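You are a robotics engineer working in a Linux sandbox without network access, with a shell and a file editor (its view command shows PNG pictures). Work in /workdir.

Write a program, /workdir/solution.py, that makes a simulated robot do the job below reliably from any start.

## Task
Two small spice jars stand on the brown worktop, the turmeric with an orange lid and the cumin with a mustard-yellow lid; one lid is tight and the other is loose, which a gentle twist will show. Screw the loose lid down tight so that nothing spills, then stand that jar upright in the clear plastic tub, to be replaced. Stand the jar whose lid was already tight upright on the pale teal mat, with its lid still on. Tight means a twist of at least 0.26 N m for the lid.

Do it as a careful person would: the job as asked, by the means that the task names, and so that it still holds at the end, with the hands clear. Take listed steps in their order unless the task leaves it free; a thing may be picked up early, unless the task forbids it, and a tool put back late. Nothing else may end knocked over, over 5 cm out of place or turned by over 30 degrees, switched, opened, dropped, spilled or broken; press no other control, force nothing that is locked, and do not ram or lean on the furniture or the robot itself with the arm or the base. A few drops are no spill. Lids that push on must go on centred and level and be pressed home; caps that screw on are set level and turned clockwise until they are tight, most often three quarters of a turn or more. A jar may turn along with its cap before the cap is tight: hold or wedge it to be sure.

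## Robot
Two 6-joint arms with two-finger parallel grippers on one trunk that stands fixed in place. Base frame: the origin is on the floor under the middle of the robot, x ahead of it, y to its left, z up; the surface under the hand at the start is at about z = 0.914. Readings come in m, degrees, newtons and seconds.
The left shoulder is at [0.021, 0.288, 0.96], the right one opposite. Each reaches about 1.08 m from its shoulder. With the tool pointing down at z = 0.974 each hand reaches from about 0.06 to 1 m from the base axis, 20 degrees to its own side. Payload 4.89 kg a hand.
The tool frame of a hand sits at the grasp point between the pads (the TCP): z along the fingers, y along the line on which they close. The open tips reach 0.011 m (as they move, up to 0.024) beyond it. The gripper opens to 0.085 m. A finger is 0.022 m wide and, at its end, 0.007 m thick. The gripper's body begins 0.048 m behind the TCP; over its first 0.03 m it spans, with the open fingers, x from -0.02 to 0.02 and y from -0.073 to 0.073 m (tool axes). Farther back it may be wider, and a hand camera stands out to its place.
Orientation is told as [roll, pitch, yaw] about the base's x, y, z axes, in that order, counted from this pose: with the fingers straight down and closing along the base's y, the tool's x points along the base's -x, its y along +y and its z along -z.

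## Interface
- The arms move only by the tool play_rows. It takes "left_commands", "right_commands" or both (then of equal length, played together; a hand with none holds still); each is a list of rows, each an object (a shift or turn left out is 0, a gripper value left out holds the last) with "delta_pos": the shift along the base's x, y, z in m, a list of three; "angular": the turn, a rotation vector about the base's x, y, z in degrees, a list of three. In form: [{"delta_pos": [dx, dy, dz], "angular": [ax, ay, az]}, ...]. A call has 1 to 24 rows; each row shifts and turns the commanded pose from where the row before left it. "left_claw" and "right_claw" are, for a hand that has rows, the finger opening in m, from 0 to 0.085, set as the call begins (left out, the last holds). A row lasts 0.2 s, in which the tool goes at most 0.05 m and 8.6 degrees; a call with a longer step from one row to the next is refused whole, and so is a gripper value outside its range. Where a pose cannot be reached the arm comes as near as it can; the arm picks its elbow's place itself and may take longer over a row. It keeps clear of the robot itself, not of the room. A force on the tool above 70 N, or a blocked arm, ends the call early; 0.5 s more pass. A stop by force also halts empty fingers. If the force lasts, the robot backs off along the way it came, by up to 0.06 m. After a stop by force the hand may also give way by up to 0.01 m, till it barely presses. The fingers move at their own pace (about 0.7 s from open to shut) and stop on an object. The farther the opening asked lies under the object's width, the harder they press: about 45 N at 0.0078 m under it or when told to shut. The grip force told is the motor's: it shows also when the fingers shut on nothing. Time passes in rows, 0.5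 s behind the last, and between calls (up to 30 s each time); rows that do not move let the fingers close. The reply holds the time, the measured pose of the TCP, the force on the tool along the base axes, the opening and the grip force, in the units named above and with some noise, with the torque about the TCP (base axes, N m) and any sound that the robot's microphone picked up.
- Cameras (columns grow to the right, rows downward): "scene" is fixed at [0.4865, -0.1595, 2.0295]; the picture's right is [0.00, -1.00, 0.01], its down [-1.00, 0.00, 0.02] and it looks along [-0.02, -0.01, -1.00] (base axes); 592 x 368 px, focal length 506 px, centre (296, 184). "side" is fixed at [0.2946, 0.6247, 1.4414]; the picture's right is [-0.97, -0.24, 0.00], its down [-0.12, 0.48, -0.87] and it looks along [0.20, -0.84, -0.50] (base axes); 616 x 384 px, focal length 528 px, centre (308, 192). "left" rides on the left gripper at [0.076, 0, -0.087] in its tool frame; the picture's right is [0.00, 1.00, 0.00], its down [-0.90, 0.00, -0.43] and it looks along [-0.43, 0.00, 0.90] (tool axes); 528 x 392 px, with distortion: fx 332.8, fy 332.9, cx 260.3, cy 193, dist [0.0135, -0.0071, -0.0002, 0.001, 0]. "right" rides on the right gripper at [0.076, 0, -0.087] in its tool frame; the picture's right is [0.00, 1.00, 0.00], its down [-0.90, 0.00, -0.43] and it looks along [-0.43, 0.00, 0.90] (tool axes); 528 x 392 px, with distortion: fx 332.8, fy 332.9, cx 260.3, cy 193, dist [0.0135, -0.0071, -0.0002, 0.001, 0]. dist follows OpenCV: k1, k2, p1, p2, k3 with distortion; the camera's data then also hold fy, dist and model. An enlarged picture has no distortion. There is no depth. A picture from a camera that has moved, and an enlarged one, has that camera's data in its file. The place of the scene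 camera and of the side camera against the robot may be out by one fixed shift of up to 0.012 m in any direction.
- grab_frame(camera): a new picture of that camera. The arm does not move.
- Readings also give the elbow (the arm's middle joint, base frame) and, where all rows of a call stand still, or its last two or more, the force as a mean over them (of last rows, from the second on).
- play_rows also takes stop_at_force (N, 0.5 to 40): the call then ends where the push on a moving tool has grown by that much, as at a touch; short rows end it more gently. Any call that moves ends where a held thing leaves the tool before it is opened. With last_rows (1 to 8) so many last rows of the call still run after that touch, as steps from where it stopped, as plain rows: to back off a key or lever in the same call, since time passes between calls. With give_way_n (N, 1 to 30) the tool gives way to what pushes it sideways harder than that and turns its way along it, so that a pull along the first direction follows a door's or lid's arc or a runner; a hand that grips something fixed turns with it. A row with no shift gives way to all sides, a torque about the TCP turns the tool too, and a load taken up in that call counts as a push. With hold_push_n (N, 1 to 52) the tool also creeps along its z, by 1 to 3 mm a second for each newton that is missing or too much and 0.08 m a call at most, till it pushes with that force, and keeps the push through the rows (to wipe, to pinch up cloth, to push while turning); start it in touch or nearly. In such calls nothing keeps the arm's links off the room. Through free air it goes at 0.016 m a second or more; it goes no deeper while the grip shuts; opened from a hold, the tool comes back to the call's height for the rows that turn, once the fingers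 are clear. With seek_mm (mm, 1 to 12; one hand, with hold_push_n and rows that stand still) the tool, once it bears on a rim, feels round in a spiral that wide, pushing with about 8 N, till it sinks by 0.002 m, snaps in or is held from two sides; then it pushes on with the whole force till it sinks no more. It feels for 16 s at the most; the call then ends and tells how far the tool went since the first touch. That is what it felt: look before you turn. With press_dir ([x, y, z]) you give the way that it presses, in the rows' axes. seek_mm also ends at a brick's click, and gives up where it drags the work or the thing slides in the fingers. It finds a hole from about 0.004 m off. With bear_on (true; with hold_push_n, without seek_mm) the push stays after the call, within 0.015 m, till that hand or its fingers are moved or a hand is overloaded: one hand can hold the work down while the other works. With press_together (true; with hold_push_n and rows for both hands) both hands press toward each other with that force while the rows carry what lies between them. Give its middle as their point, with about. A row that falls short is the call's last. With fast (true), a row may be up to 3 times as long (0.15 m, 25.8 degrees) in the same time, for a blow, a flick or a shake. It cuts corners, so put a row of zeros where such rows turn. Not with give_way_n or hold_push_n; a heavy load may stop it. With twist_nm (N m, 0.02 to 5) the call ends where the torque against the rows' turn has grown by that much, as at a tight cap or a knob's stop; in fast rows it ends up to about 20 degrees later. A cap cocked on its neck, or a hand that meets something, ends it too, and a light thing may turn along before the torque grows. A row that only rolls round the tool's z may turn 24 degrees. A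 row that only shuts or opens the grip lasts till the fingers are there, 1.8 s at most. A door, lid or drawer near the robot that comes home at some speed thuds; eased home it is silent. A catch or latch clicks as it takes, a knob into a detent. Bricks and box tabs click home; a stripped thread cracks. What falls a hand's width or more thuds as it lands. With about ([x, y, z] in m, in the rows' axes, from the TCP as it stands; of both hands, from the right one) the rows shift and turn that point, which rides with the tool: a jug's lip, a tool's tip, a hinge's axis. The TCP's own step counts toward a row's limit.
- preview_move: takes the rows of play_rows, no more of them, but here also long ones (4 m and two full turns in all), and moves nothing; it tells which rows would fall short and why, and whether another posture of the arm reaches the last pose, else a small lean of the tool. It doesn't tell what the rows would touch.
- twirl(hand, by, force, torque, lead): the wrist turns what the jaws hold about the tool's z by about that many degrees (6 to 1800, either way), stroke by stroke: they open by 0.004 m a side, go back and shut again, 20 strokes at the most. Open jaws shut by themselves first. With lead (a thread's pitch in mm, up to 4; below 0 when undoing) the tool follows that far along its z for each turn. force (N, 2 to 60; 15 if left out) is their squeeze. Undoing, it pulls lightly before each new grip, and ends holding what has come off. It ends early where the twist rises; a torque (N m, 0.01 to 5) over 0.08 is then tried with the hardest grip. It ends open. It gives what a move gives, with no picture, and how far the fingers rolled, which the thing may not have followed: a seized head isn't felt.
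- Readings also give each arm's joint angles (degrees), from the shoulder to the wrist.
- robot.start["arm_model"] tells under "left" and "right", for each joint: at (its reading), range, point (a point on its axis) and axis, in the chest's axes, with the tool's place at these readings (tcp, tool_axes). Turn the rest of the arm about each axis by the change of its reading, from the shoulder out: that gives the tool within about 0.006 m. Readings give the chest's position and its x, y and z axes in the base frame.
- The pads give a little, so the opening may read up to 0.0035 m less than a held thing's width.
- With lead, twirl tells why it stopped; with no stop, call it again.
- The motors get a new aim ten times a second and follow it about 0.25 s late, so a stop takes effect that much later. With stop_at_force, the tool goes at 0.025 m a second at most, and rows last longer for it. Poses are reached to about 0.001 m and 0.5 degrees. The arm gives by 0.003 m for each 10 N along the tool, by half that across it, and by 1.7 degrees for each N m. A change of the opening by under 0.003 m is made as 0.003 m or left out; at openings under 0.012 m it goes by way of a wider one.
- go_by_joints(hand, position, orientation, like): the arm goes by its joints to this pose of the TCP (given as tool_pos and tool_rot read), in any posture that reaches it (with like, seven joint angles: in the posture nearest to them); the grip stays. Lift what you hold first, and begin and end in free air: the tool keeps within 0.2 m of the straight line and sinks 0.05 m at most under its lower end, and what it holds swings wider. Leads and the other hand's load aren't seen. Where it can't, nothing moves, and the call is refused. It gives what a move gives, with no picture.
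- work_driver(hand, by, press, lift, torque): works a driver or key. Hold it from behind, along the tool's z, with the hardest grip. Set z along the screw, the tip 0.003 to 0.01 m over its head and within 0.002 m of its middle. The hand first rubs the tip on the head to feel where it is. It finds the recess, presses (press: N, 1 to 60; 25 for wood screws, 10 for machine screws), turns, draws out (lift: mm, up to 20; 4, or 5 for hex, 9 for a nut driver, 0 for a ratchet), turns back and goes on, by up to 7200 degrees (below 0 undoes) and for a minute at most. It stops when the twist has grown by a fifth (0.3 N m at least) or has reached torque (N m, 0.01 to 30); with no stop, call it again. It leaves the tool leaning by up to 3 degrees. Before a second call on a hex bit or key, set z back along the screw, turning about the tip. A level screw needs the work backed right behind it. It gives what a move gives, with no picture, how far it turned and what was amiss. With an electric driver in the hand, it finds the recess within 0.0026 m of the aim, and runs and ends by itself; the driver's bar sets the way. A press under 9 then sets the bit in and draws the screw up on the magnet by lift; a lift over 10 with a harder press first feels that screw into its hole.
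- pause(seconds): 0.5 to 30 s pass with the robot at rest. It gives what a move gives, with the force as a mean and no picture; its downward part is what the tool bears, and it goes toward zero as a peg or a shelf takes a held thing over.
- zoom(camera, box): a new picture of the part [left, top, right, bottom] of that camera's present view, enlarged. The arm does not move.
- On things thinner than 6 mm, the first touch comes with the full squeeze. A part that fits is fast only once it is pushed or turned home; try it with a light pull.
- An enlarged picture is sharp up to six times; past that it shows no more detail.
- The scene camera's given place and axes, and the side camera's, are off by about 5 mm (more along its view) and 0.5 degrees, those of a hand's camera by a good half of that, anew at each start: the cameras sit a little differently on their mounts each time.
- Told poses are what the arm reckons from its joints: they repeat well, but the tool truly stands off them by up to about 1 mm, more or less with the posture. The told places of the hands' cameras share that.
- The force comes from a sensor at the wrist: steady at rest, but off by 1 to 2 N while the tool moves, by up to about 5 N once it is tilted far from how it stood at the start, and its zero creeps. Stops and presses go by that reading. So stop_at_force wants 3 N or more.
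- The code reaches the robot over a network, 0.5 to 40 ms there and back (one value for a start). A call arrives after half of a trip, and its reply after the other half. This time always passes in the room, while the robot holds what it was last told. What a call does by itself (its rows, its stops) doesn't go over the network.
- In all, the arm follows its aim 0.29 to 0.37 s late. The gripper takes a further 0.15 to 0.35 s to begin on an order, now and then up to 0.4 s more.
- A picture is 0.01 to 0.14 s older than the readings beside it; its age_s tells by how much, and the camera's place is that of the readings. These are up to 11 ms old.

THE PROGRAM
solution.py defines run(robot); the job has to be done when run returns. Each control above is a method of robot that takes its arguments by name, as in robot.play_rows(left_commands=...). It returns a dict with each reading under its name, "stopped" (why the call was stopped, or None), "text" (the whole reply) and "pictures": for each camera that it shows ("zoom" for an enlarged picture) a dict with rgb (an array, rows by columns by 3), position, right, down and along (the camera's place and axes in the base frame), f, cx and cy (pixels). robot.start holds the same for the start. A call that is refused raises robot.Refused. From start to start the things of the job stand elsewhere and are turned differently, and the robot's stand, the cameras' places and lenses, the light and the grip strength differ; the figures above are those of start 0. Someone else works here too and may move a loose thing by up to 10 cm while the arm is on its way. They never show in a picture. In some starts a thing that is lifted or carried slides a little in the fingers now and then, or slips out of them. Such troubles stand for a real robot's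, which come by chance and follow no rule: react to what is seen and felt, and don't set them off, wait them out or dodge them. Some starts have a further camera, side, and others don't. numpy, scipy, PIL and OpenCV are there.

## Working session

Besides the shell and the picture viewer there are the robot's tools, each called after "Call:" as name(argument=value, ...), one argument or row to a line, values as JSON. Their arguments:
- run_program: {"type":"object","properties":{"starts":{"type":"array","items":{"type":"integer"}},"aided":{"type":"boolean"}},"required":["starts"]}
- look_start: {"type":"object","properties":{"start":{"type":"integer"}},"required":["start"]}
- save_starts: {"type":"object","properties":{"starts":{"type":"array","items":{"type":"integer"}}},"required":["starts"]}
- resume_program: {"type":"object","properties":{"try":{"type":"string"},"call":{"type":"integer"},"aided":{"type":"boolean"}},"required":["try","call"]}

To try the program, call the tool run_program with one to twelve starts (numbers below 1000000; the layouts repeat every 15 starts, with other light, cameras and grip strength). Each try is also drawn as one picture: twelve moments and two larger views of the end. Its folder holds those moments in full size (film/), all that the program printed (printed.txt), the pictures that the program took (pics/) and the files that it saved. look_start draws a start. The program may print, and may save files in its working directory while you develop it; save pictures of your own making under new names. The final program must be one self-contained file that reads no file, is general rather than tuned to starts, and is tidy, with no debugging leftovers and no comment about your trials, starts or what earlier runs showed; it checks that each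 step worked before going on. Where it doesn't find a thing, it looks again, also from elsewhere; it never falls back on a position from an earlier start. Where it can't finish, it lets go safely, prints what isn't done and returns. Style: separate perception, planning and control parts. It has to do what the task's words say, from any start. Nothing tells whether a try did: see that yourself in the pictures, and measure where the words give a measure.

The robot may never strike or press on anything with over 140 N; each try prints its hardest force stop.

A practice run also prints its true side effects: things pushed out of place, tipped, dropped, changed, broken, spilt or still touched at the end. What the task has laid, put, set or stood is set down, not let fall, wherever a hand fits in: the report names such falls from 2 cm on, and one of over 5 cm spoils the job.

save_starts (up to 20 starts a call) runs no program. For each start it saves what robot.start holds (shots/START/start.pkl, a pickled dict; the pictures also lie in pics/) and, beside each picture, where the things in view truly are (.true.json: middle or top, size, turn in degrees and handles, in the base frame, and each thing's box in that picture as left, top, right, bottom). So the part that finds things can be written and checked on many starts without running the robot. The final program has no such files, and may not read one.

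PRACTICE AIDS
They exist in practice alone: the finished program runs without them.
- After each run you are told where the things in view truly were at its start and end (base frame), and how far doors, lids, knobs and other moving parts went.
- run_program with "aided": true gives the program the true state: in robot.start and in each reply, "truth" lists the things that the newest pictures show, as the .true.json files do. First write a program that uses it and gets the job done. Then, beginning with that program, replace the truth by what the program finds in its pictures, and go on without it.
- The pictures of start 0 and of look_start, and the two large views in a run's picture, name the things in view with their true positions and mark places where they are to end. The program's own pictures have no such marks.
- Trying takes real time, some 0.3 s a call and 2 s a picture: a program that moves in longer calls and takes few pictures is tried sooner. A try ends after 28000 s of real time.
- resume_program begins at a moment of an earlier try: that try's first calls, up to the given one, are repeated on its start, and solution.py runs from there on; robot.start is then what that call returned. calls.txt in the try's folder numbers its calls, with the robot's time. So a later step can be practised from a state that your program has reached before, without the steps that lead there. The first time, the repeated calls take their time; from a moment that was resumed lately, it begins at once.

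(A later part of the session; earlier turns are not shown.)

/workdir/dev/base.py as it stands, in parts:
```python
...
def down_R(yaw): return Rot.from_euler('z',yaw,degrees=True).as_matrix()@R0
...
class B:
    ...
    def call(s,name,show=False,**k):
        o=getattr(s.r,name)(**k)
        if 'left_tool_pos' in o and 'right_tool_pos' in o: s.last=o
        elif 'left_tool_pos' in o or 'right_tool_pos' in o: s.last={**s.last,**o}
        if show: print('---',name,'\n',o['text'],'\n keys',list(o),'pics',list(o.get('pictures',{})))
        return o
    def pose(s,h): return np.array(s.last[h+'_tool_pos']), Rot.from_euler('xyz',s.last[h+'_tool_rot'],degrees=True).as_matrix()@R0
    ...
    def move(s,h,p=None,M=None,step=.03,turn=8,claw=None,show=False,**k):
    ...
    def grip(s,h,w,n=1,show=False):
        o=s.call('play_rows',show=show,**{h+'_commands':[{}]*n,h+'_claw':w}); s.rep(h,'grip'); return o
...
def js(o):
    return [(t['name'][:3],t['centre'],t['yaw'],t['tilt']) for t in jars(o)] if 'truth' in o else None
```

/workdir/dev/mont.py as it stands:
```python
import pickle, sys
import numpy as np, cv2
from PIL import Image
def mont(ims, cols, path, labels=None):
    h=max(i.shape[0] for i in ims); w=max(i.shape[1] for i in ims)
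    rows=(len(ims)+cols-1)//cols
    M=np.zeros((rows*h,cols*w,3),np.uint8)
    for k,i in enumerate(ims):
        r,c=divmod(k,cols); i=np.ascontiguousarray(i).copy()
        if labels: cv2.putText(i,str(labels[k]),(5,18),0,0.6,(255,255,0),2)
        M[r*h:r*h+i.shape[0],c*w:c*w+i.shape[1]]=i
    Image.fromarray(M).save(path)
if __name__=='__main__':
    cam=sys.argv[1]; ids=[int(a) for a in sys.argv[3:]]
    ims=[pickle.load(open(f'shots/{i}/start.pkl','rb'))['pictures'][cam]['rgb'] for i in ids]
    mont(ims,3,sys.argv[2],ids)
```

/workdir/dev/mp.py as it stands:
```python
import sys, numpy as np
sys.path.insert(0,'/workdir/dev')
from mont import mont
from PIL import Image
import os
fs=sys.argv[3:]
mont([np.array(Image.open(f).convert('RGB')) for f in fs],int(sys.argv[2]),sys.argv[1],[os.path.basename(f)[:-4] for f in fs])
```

```bash
cd /workdir; cut -c1-200 runs/003_start0/printed.txt | sed "s/('spi', \[0.538[^)]*), //; s/, ('lid', \[0.538.*//"; python3 dev/mp.py dev/m1.png 4 runs/003_start0/pics/*[1-9]*_left.png
```

```text
move right t 37.3 [0.4571, -0.0498, 1.0205] [-0.2, -0.1, 40.1] F [0.4, 0.9, 0.2] T [-0.14, 0.05, 0.0] w 0.0599 0.1 stop None
grip right t 39.5 [0.4572, -0.0499, 1.0204] [-0.3, -0.1, 40.1] F [0.7, 1.0, 0.4] T [-0.18, 0.08, -0.01] w 0.0389 44.3 stop None
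 right t 40.5 [0.4572, -0.0498, 1.0204] [-0.3, -0.1, 34.9] F [0.0, 0.9, -1.2] T [-0.13, 0.0, -0.01] w 0.0389 44.0 stop None
 left t 40.5 [0.4577, -0.0493, 0.947] [-0.5, 86.9, 159.4] F [-2.2, -1.6, -4.7] T [-0.21, -0.72, 0.33] w 0.0412 45.3 stop None
[('spi', [0.458, -0.05, 0.964], 83.0, 0), ('lid', [0.458, -0.05, 1.012], 77.0, 0)
 right t 41.4 [0.4572, -0.0498, 1.0204] [-0.3, -0.1, 29.9] F [0.0, 1.1, 0.0] T [-0.16, 0.0, 0.0] w 0.0389 43.5 stop None
 left t 41.4 [0.4577, -0.0493, 0.947] [-0.5, 86.9, 159.4] F [-2.1, -1.8, -4.5] T [-0.2, -0.69, 0.33] w 0.0412 44.8 stop None
[('spi', [0.458, -0.05, 0.964], 83.0, 0), ('lid', [0.458, -0.05, 1.012], 72.0, 0)
 right t 42.4 [0.4573, -0.0499, 1.0204] [-0.3, -0.1, 25.3] F [0.4, 0.7, 0.1] T [-0.14, 0.04, 0.03] w 0.0389 44.1 stop None
 left t 42.4 [0.4576, -0.0493, 0.947] [-0.2, 86.9, 159.7] F [-2.1, -1.7, -4.4] T [-0.22, -0.69, 0.29] w 0.0412 45.1 stop None
[('spi', [0.458, -0.05, 0.964], 83.0, 0), ('lid', [0.458, -0.05, 1.011], 68.0, 0)
 right t 43.3 [0.4572, -0.0499, 1.0203] [-0.3, -0.1, 20.0] F [0.5, 0.9, -0.4] T [-0.13, 0.06, 0.02] w 0.0389 44.3 stop None
 left t 43.3 [0.4576, -0.0494, 0.947] [-0.5, 86.8, 159.3] F [-2.0, -1.5, -4.9] T [-0.22, -0.72, 0.25] w 0.0412 44.9 stop None
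[('spi', [0.458, -0.05, 0.964], 83.0, 0), ('lid', [0.458, -0.05, 1.011], 62.0, 0)
 right t 44.4 [0.4572, -0.0497, 1.0202] [-0.2, -0.1, 10.1] F [0.4, 1.7, -0.3] T [-0.17, 0.05, 0.03] w 0.0389 44.0 stop None
 left t 44.4 [0.4576, -0.0494, 0.947] [-0.8, 86.8, 159.0] F [-2.2, -1.8, -4.6] T [-0.21, -0.73, 0.24] w 0.0412 44.6 stop None
[('spi', [0.458, -0.05, 0.964], 83.0, 0), ('lid', [0.458, -0.05, 1.011], 53.0, 0)
 right t 45.5 [0.4572, -0.0495, 1.0201] [-0.2, -0.1, -0.2] F [0.7, 1.4, -0.1] T [-0.14, 0.09, 0.02] w 0.0389 43.5 stop None
 left t 45.5 [0.4576, -0.0494, 0.947] [-1.0, 86.8, 158.9] F [-2.3, -2.2, -4.8] T [-0.21, -0.75, 0.26] w 0.0412 45.1 stop None
[('spi', [0.458, -0.05, 0.964], 83.0, 0), ('lid', [0.458, -0.05, 1.011], 42.0, 0)
 right t 46.8 [0.4572, -0.0493, 1.02] [-0.2, -0.1, -9.9] F [0.5, 1.4, -0.3] T [-0.14, 0.07, 0.04] w 0.0389 44.3 stop None
 left t 46.8 [0.4576, -0.0494, 0.947] [-1.0, 86.9, 158.8] F [-2.2, -2.2, -4.7] T [-0.2, -0.72, 0.27] w 0.0412 45.2 stop None
[('spi', [0.458, -0.05, 0.964], 83.0, 0), ('lid', [0.458, -0.05, 1.011], 33.0, 0)
 right t 48.9 [0.4573, -0.0493, 1.0202] [-0.2, -0.1, -19.8] F [0.2, 1.6, 0.0] T [-0.16, -0.01, 0.02] w 0.0389 44.1 stop None
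 left t 48.9 [0.4577, -0.0495, 0.9472] [-1.3, 86.9, 158.6] F [-2.3, -2.1, -3.6] T [-0.2, -0.77, 0.25] w 0.0412 44.8 stop None
[('spi', [0.458, -0.05, 0.964], 83.0, 0), ('lid', [0.458, -0.05, 1.011], 23.0, 0)
 right t 50.0 [0.4574, -0.0495, 1.0202] [-0.1, -0.1, -29.9] F [0.3, 2.4, -0.5] T [-0.12, 0.0, 0.05] w 0.0389 44.0 stop None
 left t 50.0 [0.4577, -0.0496, 0.9473] [-3.3, 86.8, 156.5] F [-2.2, -3.1, -2.6] T [-0.13, -0.75, 0.22] w 0.0412 45.1 stop None
[('spi', [0.458, -0.05, 0.964], 83.0, 0), ('lid', [0.458, -0.05, 1.011], 13.0, 0)
 right t 51.2 [0.4575, -0.0495, 1.0201] [0.0, 0.0, -39.9] F [0.8, 4.3, -0.3] T [-0.17, 0.05, 0.05] w 0.0389 44.7 stop None
 left t 51.2 [0.4577, -0.0497, 0.9473] [-5.1, 86.8, 154.7] F [-2.0, -4.6, -2.9] T [-0.04, -0.77, 0.23] w 0.0412 45.4 stop None
[('spi', [0.458, -0.05, 0.964], 83.0, 0), ('lid', [0.458, -0.051, 1.011], 3.0, 0)
 right t 52.4 [0.4571, -0.0493, 1.02] [0.1, 0.0, -49.8] F [2.3, 2.8, -0.1] T [-0.12, 0.04, 0.04] w 0.0389 44.1 stop None
 left t 52.4 [0.4573, -0.0496, 0.9473] [-5.8, 86.9, 154.1] F [-3.8, -3.7, -3.0] T [-0.08, -0.85, 0.24] w 0.0412 45.2 stop None
[('spi', [0.458, -0.05, 0.964], 83.0, 0), ('lid', [0.458, -0.05, 1.011], -7.0, 0)
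 right t 53.5 [0.4575, -0.0492, 1.0199] [0.1, 0.1, -59.7] F [0.9, 2.3, 0.5] T [-0.05, -0.02, 0.04] w 0.0389 43.6 stop None
 left t 53.5 [0.4575, -0.0497, 0.9474] [-5.9, 86.9, 154.0] F [-3.0, -3.6, -2.7] T [-0.07, -0.82, 0.22] w 0.0412 44.4 stop None
[('spi', [0.458, -0.05, 0.964], 83.0, 0), ('lid', [0.458, -0.05, 1.011], -17.0, 0)
 right t 54.7 [0.4572, -0.0493, 1.0199] [0.1, 0.2, -70.0] F [3.5, 2.9, 0.0] T [-0.12, 0.14, 0.05] w 0.0389 44.3 stop None
 left t 54.7 [0.457, -0.0499, 0.9476] [-7.1, 87.0, 152.8] F [-4.3, -4.0, -2.4] T [-0.06, -0.88, 0.25] w 0.0412 44.7 stop None
[('spi', [0.458, -0.05, 0.964], 83.0, 0), ('lid', [0.457, -0.051, 1.011], -28.0, 0)
 right t 55.8 [0.4577, -0.0493, 1.0198] [0.1, 0.2, -79.7] F [3.0, 2.6, 0.2] T [-0.04, 0.11, 0.05] w 0.0389 43.8 stop None
 left t 55.8 [0.4573, -0.0499, 0.9475] [-6.9, 87.0, 152.9] F [-4.2, -4.1, -2.1] T [-0.05, -0.93, 0.23] w 0.0412 44.6 stop None
[('spi', [0.458, -0.05, 0.964], 83.0, 0), ('lid', [0.458, -0.051, 1.011], -37.0, 0)
 right t 56.9 [0.4576, -0.0496, 1.0201] [0.0, 0.3, -89.8] F [3.3, 3.6, -0.4] T [0.0, 0.0, 0.05] w 0.0389 43.7 stop None
 left t 56.9 [0.4569, -0.0503, 0.948] [-8.0, 87.0, 151.8] F [-4.5, -5.6, -1.1] T [-0.02, -0.89, 0.29] w 0.0412 44.6 stop None
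[('spi', [0.458, -0.051, 0.965], 83.0, 0), ('lid', [0.457, -0.051, 1.011], -47.0, 0)
 right t 58.1 [0.4574, -0.0497, 1.0202] [0.1, 0.4, -100.0] F [4.1, 4.3, 0.1] T [-0.11, 0.08, 0.04] w 0.0389 44.1 stop None
 left t 58.1 [0.4568, -0.0505, 0.9482] [-8.5, 87.1, 151.3] F [-4.8, -5.6, -0.6] T [-0.02, -0.92, 0.29] w 0.0412 44.7 stop None
[('spi', [0.457, -0.051, 0.965], 83.0, 1), ('lid', [0.457, -0.051, 1.011], -58.0, 1)
 right t 59.2 [0.4577, -0.0495, 1.0199] [-0.2, 0.3, -109.9] F [3.9, 4.7, -0.2] T [-0.1, -0.09, 0.04] w 0.0389 44.0 stop None
 left t 59.2 [0.4567, -0.0503, 0.9479] [-7.0, 87.0, 152.8] F [-5.3, -5.9, -0.9] T [-0.01, -0.79, 0.31] w 0.0412 44.9 stop None
[('spi', [0.457, -0.051, 0.965], 83.0, 0), ('lid', [0.457, -0.051, 1.011], -67.0, 0)
 right t 60.4 [0.4577, -0.0497, 1.0199] [0.0, 0.5, -119.8] F [3.7, 3.8, -0.1] T [-0.08, 0.01, 0.05] w 0.0389 44.2 stop None
 left t 60.4 [0.4567, -0.0504, 0.9481] [-8.9, 87.1, 150.9] F [-5.2, -5.5, -1.2] T [0.01, -0.9, 0.3] w 0.0412 45.4 stop None
[('spi', [0.457, -0.051, 0.965], 83.0, 1), ('lid', [0.457, -0.051, 1.011], -77.0, 1)
 right t 61.5 [0.4578, -0.0495, 1.0202] [-0.1, 0.4, -130.0] F [4.4, 4.2, -0.7] T [-0.05, 0.0, 0.06] w 0.0389 43.9 stop None
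 left t 61.5 [0.4567, -0.0504, 0.9484] [-7.2, 87.2, 152.6] F [-5.8, -5.6, -0.2] T [-0.03, -0.9, 0.3] w 0.0412 45.0 stop None
[('spi', [0.457, -0.051, 0.965], 83.0, 1), ('lid', [0.457, -0.051, 1.011], -88.0, 1)
 right t 62.6 [0.4579, -0.049, 1.0201] [0.1, 0.2, -139.7] F [4.4, 2.9, -0.3] T [-0.03, -0.02, 0.04] w 0.0389 44.2 stop None
 left t 62.6 [0.4566, -0.0501, 0.9485] [-2.7, 87.3, 157.1] F [-6.1, -4.1, -0.2] T [-0.18, -0.89, 0.31] w 0.0412 44.8 stop None
[('spi', [0.457, -0.05, 0.965], 83.0, 0), ('lid', [0.457, -0.05, 1.011], -97.0, 0)
 right t 63.8 [0.4586, -0.0504, 1.0201] [-0.4, 0.5, -147.0] F [3.3, 5.2, -0.3] T [-0.11, -0.04, 0.04] w 0.0389 44.4 stop None
 left t 63.8 [0.4569, -0.0507, 0.9486] [-8.5, 87.1, 151.2] F [-5.6, -6.4, 0.0] T [0.03, -0.88, 0.33] w 0.0412 44.5 stop None
[('spi', [0.458, -0.051, 0.966], 83.0, 1), ('lid', [0.457, -0.051, 1.011], -105.0, 1)
 right t 64.7 [0.459, -0.0511, 1.0198] [-0.5, 0.5, -147.1] F [2.2, 7.1, 0.0] T [-0.08, 0.02, 0.04] w 0.0389 44.3 stop None
 left t 64.7 [0.4573, -0.0508, 0.9485] [-10.1, 86.9, 149.6] F [-3.9, -8.2, -1.1] T [0.09, -0.85, 0.32] w 0.0412 44.5 stop None
[('spi', [0.458, -0.051, 0.965], 83.0, 1), ('lid', [0.458, -0.052, 1.011], -105.0, 1)
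 right t 65.6 [0.4594, -0.0517, 1.0198] [-0.9, 0.3, -147.5] F [2.1, 7.8, -1.0] T [-0.06, -0.03, 0.04] w 0.0389 44.2 stop None
 left t 65.6 [0.4574, -0.0511, 0.9487] [-10.9, 86.6, 148.8] F [-3.5, -9.1, 0.4] T [0.19, -0.71, 0.29] w 0.0412 44.5 stop None
[('spi', [0.458, -0.052, 0.965], 83.0, 1), ('lid', [0.458, -0.052, 1.011], -105.0, 1)
 right t 66.6 [0.4595, -0.0523, 1.0199] [-1.0, 0.4, -147.5] F [1.4, 10.2, -0.3] T [-0.05, -0.11, 0.02] w 0.0389 43.6 stop None
 left t 66.6 [0.4577, -0.0519, 0.9483] [-13.1, 86.6, 146.7] F [-2.6, -11.3, -0.8] T [0.34, -0.62, 0.27] w 0.0412 45.1 stop None
[('spi', [0.458, -0.052, 0.965], 83.0, 1), ('lid', [0.458, -0.053, 1.011], -105.0, 1)
 right t 67.5 [0.46, -0.0531, 1.02] [-1.3, 0.4, -147.9] F [1.3, 10.9, -0.2] T [-0.02, -0.16, 0.03] w 0.0389 44.0 stop None
 left t 67.5 [0.4577, -0.0523, 0.9485] [-14.9, 86.3, 144.8] F [-2.9, -12.6, -0.2] T [0.51, -0.56, 0.26] w 0.0412 44.5 stop None
[('spi', [0.458, -0.053, 0.965], 83.0, 1), ('lid', [0.459, -0.054, 1.011], -105.0, 1)
 right t 68.4 [0.4606, -0.0541, 1.02] [-1.6, 0.3, -147.9] F [-0.6, 12.4, -0.1] T [0.01, -0.17, 0.03] w 0.0389 43.8 stop None
 left t 68.4 [0.4579, -0.0528, 0.9486] [-15.8, 86.3, 143.9] F [-1.7, -13.7, -2.0] T [0.51, -0.61, 0.27] w 0.0412 45.0 stop None
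[('spi', [0.459, -0.054, 0.965], 83.0, 1), ('lid', [0.459, -0.055, 1.011], -105.0, 1)
 right t 69.4 [0.4609, -0.0546, 1.0199] [-1.8, 0.5, -148.3] F [-1.0, 13.0, 0.0] T [-0.03, -0.01, 0.03] w 0.0389 43.6 stop None
 left t 69.4 [0.4582, -0.053, 0.9486] [-19.0, 86.2, 140.7] F [-0.7, -14.7, -1.8] T [0.63, -0.64, 0.27] w 0.0412 44.8 stop None
[('spi', [0.459, -0.054, 0.965], 83.0, 2), ('lid', [0.459, -0.055, 1.011], -106.0, 2)
 right t 70.3 [0.461, -0.0548, 1.0199] [-1.9, 0.5, -148.3] F [-1.1, 13.6, 0.1] T [0.01, 0.02, 0.02] w 0.0389 44.2 stop None
 left t 70.3 [0.4583, -0.0531, 0.9486] [-19.3, 86.1, 140.3] F [-0.6, -15.4, -1.6] T [0.64, -0.63, 0.29] w 0.0412 45.0 stop None
[('spi', [0.459, -0.054, 0.965], 83.0, 2), ('lid', [0.46, -0.055, 1.011], -106.0, 2)
 right t 71.2 [0.4611, -0.0557, 1.0198] [-2.3, 0.5, -148.6] F [0.0, 16.3, -0.1] T [-0.11, 0.1, -0.01] w 0.0389 44.4 stop None
 left t 71.2 [0.4583, -0.0538, 0.9485] [-20.6, 85.9, 139.0] F [-0.6, -16.8, -2.0] T [0.76, -0.61, 0.26] w 0.0412 45.0 stop None
[('spi', [0.459, -0.055, 0.965], 83.0, 2), ('lid', [0.46, -0.056, 1.011], -106.0, 2)
 right t 72.4 [0.4617, -0.0568, 1.02] [-2.5, 0.6, -148.8] F [-1.1, 18.8, 0.1] T [0.04, 0.18, 0.0] w 0.0389 43.9 stop None
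 left t 72.4 [0.4589, -0.0546, 0.9486] [-22.0, 85.9, 137.5] F [0.5, -19.7, -1.7] T [0.85, -0.59, 0.25] w 0.0412 44.3 stop None
[('spi', [0.46, -0.055, 0.966], 83.0, 2), ('lid', [0.46, -0.057, 1.011], -106.0, 2)
```

View /workdir/dev/m1.png

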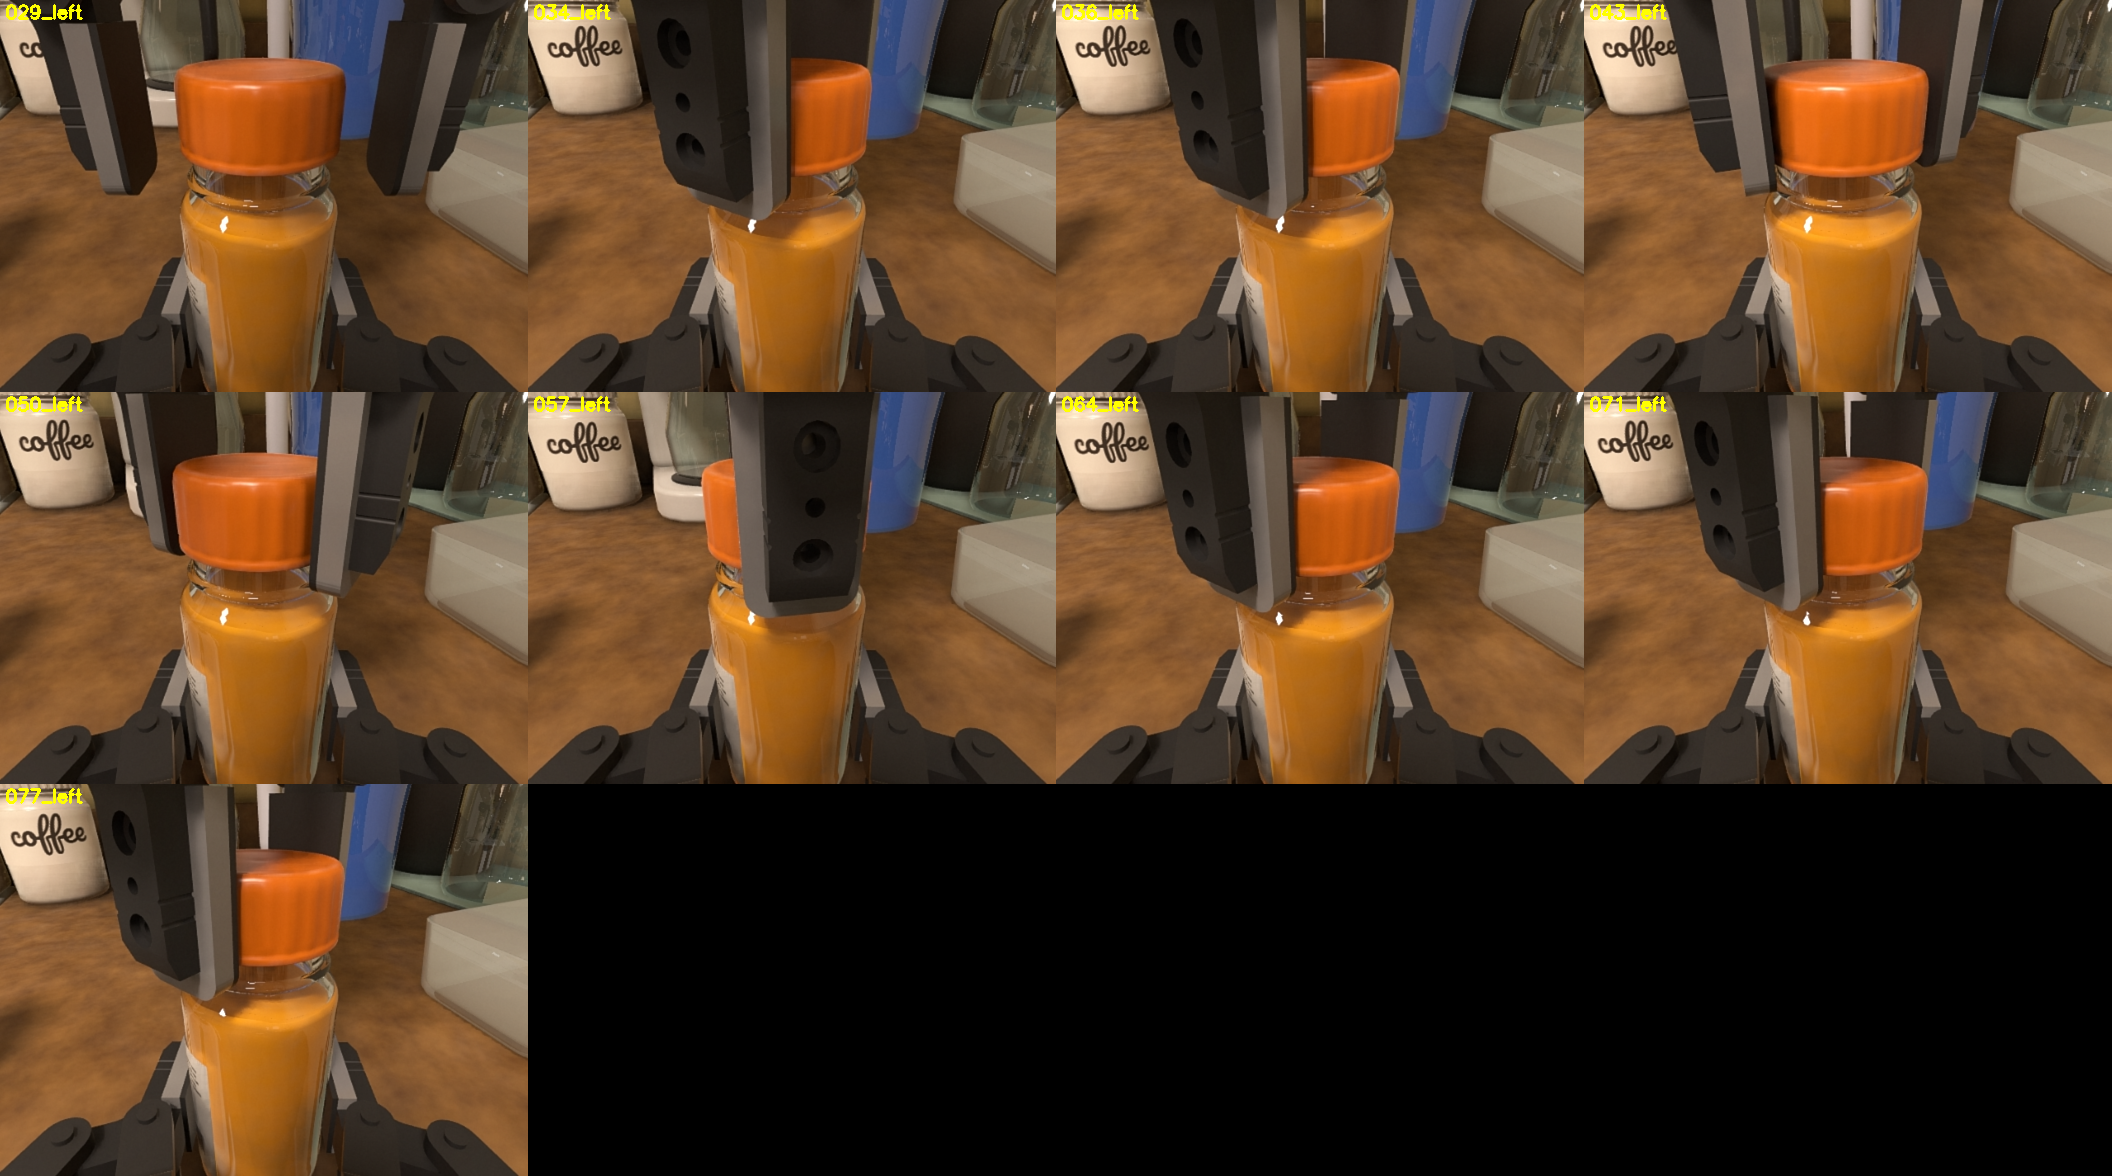

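```bash
cd /workdir; cat dev/base.py > solution.py; cat >> solution.py <<'E'
def short(b,o):
    l=b.last; j=[x for x in js(o) if abs(x[1][1]+.05)<.03]
    print(l['t'],'yaw',l['right_tool_rot'][2],'z',l['right_tool_pos'][2],'F',l['right_wrist_force'],'T',l['right_ft_torque'],'LT',l['left_ft_torque'][2],j,l['stopped'], [x for x in o['text'].split('\n') if 'sound' in x or 'heard' in x])
def run(robot):
    b=B(robot); b.last=b.call('pause',seconds=.5)
    P,Q=b.pose('right')
    done=False
    for s in range(3):
        b.move('right',[P[0],P[1],1.021-s*.0015],down_R(0),claw=.055); b.move('right',None,down_R(100))
        o=b.grip('right',.03); short(b,o)
        for i in range(22):
            o=b.call('play_rows',right_commands=[{'angular':[0,0,-5],'delta_pos':[0,0,-.003*5/360]}]*2,twist_nm=.12); short(b,o)
            if o['stopped']: done=True; break
        if done: break
        b.grip('right',.055)
    b.call('grab_frame',camera='left')
    for i in range(40):
        o=b.call('play_rows',show=(i==0),right_commands=[{'angular':[0,0,-1.5]},{},{},{}]); short(b,o)
        if abs(b.last['right_ft_torque'][2])>1.2: break
    b.call('grab_frame',camera='left')
E
```

```text
(no output)
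```

Call:
resume_program(
  try="002_start0",
  call=23,
  aided=true,
)

```text
start 0: the program ran to its end; ended at 144 s after 77 calls; force stops 0; side effects: spice is still touched; spice/cap is still touched; picture: runs/004_start0/film.png
truly, at the start (base frame, m): spice jar middle [0.612, -0.015, 0.964], turned 102.0 degrees; notions tub top [0.49, -0.25, 0.918], turned -94.0 degrees; spice jar middle [0.538, 0.089, 0.964], turned -126.0 degrees; drying mat middle [0.68, -0.455, 0.917], turned -90.0 degrees; lid middle [0.538, 0.089, 1.008], turned -126.0 degrees; lid middle [0.612, -0.015, 1.011], turned 102.0 degrees; pitcher lid middle [0.721, -0.247, 1.171], turned -62.0 degrees; glass jar middle [0.65, -0.412, 1.012], turned -90.0 degrees; notions tub middle [0.49, -0.25, 0.939], turned -90.0 degrees; water pitcher middle [0.712, -0.231, 1.039], turned -62.0 degrees; mixing bowl middle [0.805, -0.472, 1.074], turned -90.0 degrees; lid middle [0.91, 0.065, 1.048], turned -80.0 degrees; coffee jug middle [0.821, -0.1, 1.02], turned 180.0 degrees; cooking pot middle [0.805, -0.472, 0.99], turned -90.0 degrees; coffee canister middle [0.91, 0.065, 0.983], turned -80.0 degrees; coffee machine lid middle [0.888, -0.099, 1.22], turned to -0.0 degrees (shut 0.0, open 100.0)
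truly, at the end (base frame, m): spice jar middle [0.455, -0.049, 0.964], turned 52.0 degrees; notions tub top [0.49, -0.25, 0.918], turned -94.0 degrees; spice jar middle [0.538, 0.089, 0.964], turned -126.0 degrees; drying mat middle [0.68, -0.455, 0.917], turned -90.0 degrees; lid middle [0.455, -0.049, 1.009], turned 126.0 degrees; lid middle [0.538, 0.089, 1.008], turned -126.0 degrees; notions tub middle [0.49, -0.25, 0.939], turned -90.0 degrees; pan cupboard drawer middle [0.619, -0.056, 0.764], slid to 0.0 (shut 0.0, open 0.38); water pitcher middle [0.712, -0.231, 1.039], turned -62.0 degrees; coffee machine switch middle [0.765, -0.158, 0.932], turned to -7.0 degrees (shut -7.0, open 7.0); pitcher lid middle [0.721, -0.247, 1.171], turned -62.0 degrees; coffee jug middle [0.821, -0.1, 1.02], turned 180.0 degrees; glass jar middle [0.65, -0.412, 1.012], turned -90.0 degrees; corner cupboard drawer middle [0.621, -0.403, 0.766], slid to 0.0 (shut 0.0, open 0.38)
truly, parts that move: coffee machine lid turns from 0 (shut) to 100 (open) degrees: -0 at the start, -0 to -0 on the way, -0 at the end; pan cupboard drawer slides from 0 (shut) to 380 (open) mm: 0 at the start, 0 to 0 on the way, 0 at the end; coffee machine switch turns from -7 (shut) to 7 (open) degrees: -7 at the start, -7 to -7 on the way, -7 at the end; corner cupboard drawer slides from 0 (shut) to 380 (open) mm: 0 at the start, 0 to 0 on the way, 0 at the end
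.8 yaw 15.5 z 1.0193 F [-0.1, 1.3, -0.2] T [-0.14, 0.07, 0.79] LT -0.45 [('spi', [0.456, -0.049, 0.964], 69.0, 0), ('lid', [0.456, -0.049, 1.009], 144.0, 0)] None []
124.4 yaw 14.2 z 1.0191 F [-0.6, 1.6, 0.1] T [-0.1, 0.04, 0.73] LT -0.33 [('spi', [0.456, -0.05, 0.964], 68.0, 0), ('lid', [0.456, -0.05, 1.009], 143.0, 0)] None []
125.9 yaw 12.3 z 1.0192 F [-0.7, 1.6, -0.1] T [-0.13, 0.09, 0.67] LT -0.31 [('spi', [0.456, -0.049, 0.964], 66.0, 0), ('lid', [0.456, -0.05, 1.009], 141.0, 0)] None []
127.4 yaw 10.9 z 1.0192 F [-1.1, 0.9, 0.0] T [-0.09, 0.03, 0.63] LT -0.27 [('spi', [0.456, -0.049, 0.964], 65.0, 0), ('lid', [0.456, -0.049, 1.009], 140.0, 0)] None []
128.9 yaw 9.2 z 1.0191 F [-0.8, 0.5, -0.3] T [-0.06, 0.04, 0.56] LT -0.22 [('spi', [0.456, -0.05, 0.964], 63.0, 0), ('lid', [0.456, -0.05, 1.009], 138.0, 0)] None []
130.5 yaw 7.6 z 1.0192 F [-0.4, 1.4, 0.1] T [-0.15, 0.14, 0.51] LT -0.12 [('spi', [0.456, -0.049, 0.964], 61.0, 0), ('lid', [0.456, -0.049, 1.009], 137.0, 0)] None []
132.0 yaw 5.8 z 1.0193 F [-1.4, 0.9, 0.4] T [-0.16, 0.1, 0.43] LT -0.09 [('spi', [0.456, -0.049, 0.964], 60.0, 0), ('lid', [0.456, -0.049, 1.009], 135.0, 0)] None []
133.5 yaw 4.2 z 1.0194 F [-3.1, 1.4, 0.5] T [-0.15, 0.05, 0.28] LT 0.07 [('spi', [0.456, -0.049, 0.964], 58.0, 0), ('lid', [0.456, -0.049, 1.009], 133.0, 0)] None []
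135.1 yaw 2.7 z 1.0193 F [0.0, 2.6, 0.2] T [-0.04, 0.08, 0.3] LT 0.09 [('spi', [0.456, -0.05, 0.964], 56.0, 0), ('lid', [0.456, -0.05, 1.009], 132.0, 0)] None []
136.6 yaw 1.4 z 1.0193 F [0.3, 1.4, 0.3] T [-0.14, -0.02, 0.42] LT -0.12 [('spi', [0.456, -0.049, 0.964], 55.0, 0), ('lid', [0.456, -0.05, 1.009], 131.0, 0)] None []
138.1 yaw 0.7 z 1.0193 F [0.0, 0.6, -0.2] T [-0.12, -0.04, 0.72] LT -0.4 [('spi', [0.456, -0.049, 0.964], 55.0, 0), ('lid', [0.456, -0.049, 1.009], 130.0, 0)] None []
139.6 yaw -0.7 z 1.0193 F [-0.4, 0.1, -0.2] T [-0.11, 0.04, 0.95] LT -0.63 [('spi', [0.456, -0.049, 0.964], 53.0, 0), ('lid', [0.456, -0.049, 1.009], 128.0, 0)] None []
141.2 yaw -1.8 z 1.0194 F [-1.5, -0.2, 0.1] T [-0.09, 0.05, 1.11] LT -0.82 [('spi', [0.456, -0.049, 0.964], 53.0, 0), ('lid', [0.456, -0.049, 1.009], 127.0, 0)] None []
142.7 yaw -3.4 z 1.0194 F [0.1, 0.1, -0.3] T [-0.13, 0.06, 1.15] LT -0.8 [('spi', [0.455, -0.049, 0.964], 52.0, 0), ('lid', [0.455, -0.049, 1.009], 127.0, 0)] None []
144.2 yaw -4.8 z 1.0193 F [0.3, -0.1, -0.3] T [-0.11, 0.07, 1.2] LT -0.84 [('spi', [0.455, -0.049, 0.964], 52.0, 0), ('lid', [0.455, -0.049, 1.009], 126.0, 0)] None []
```

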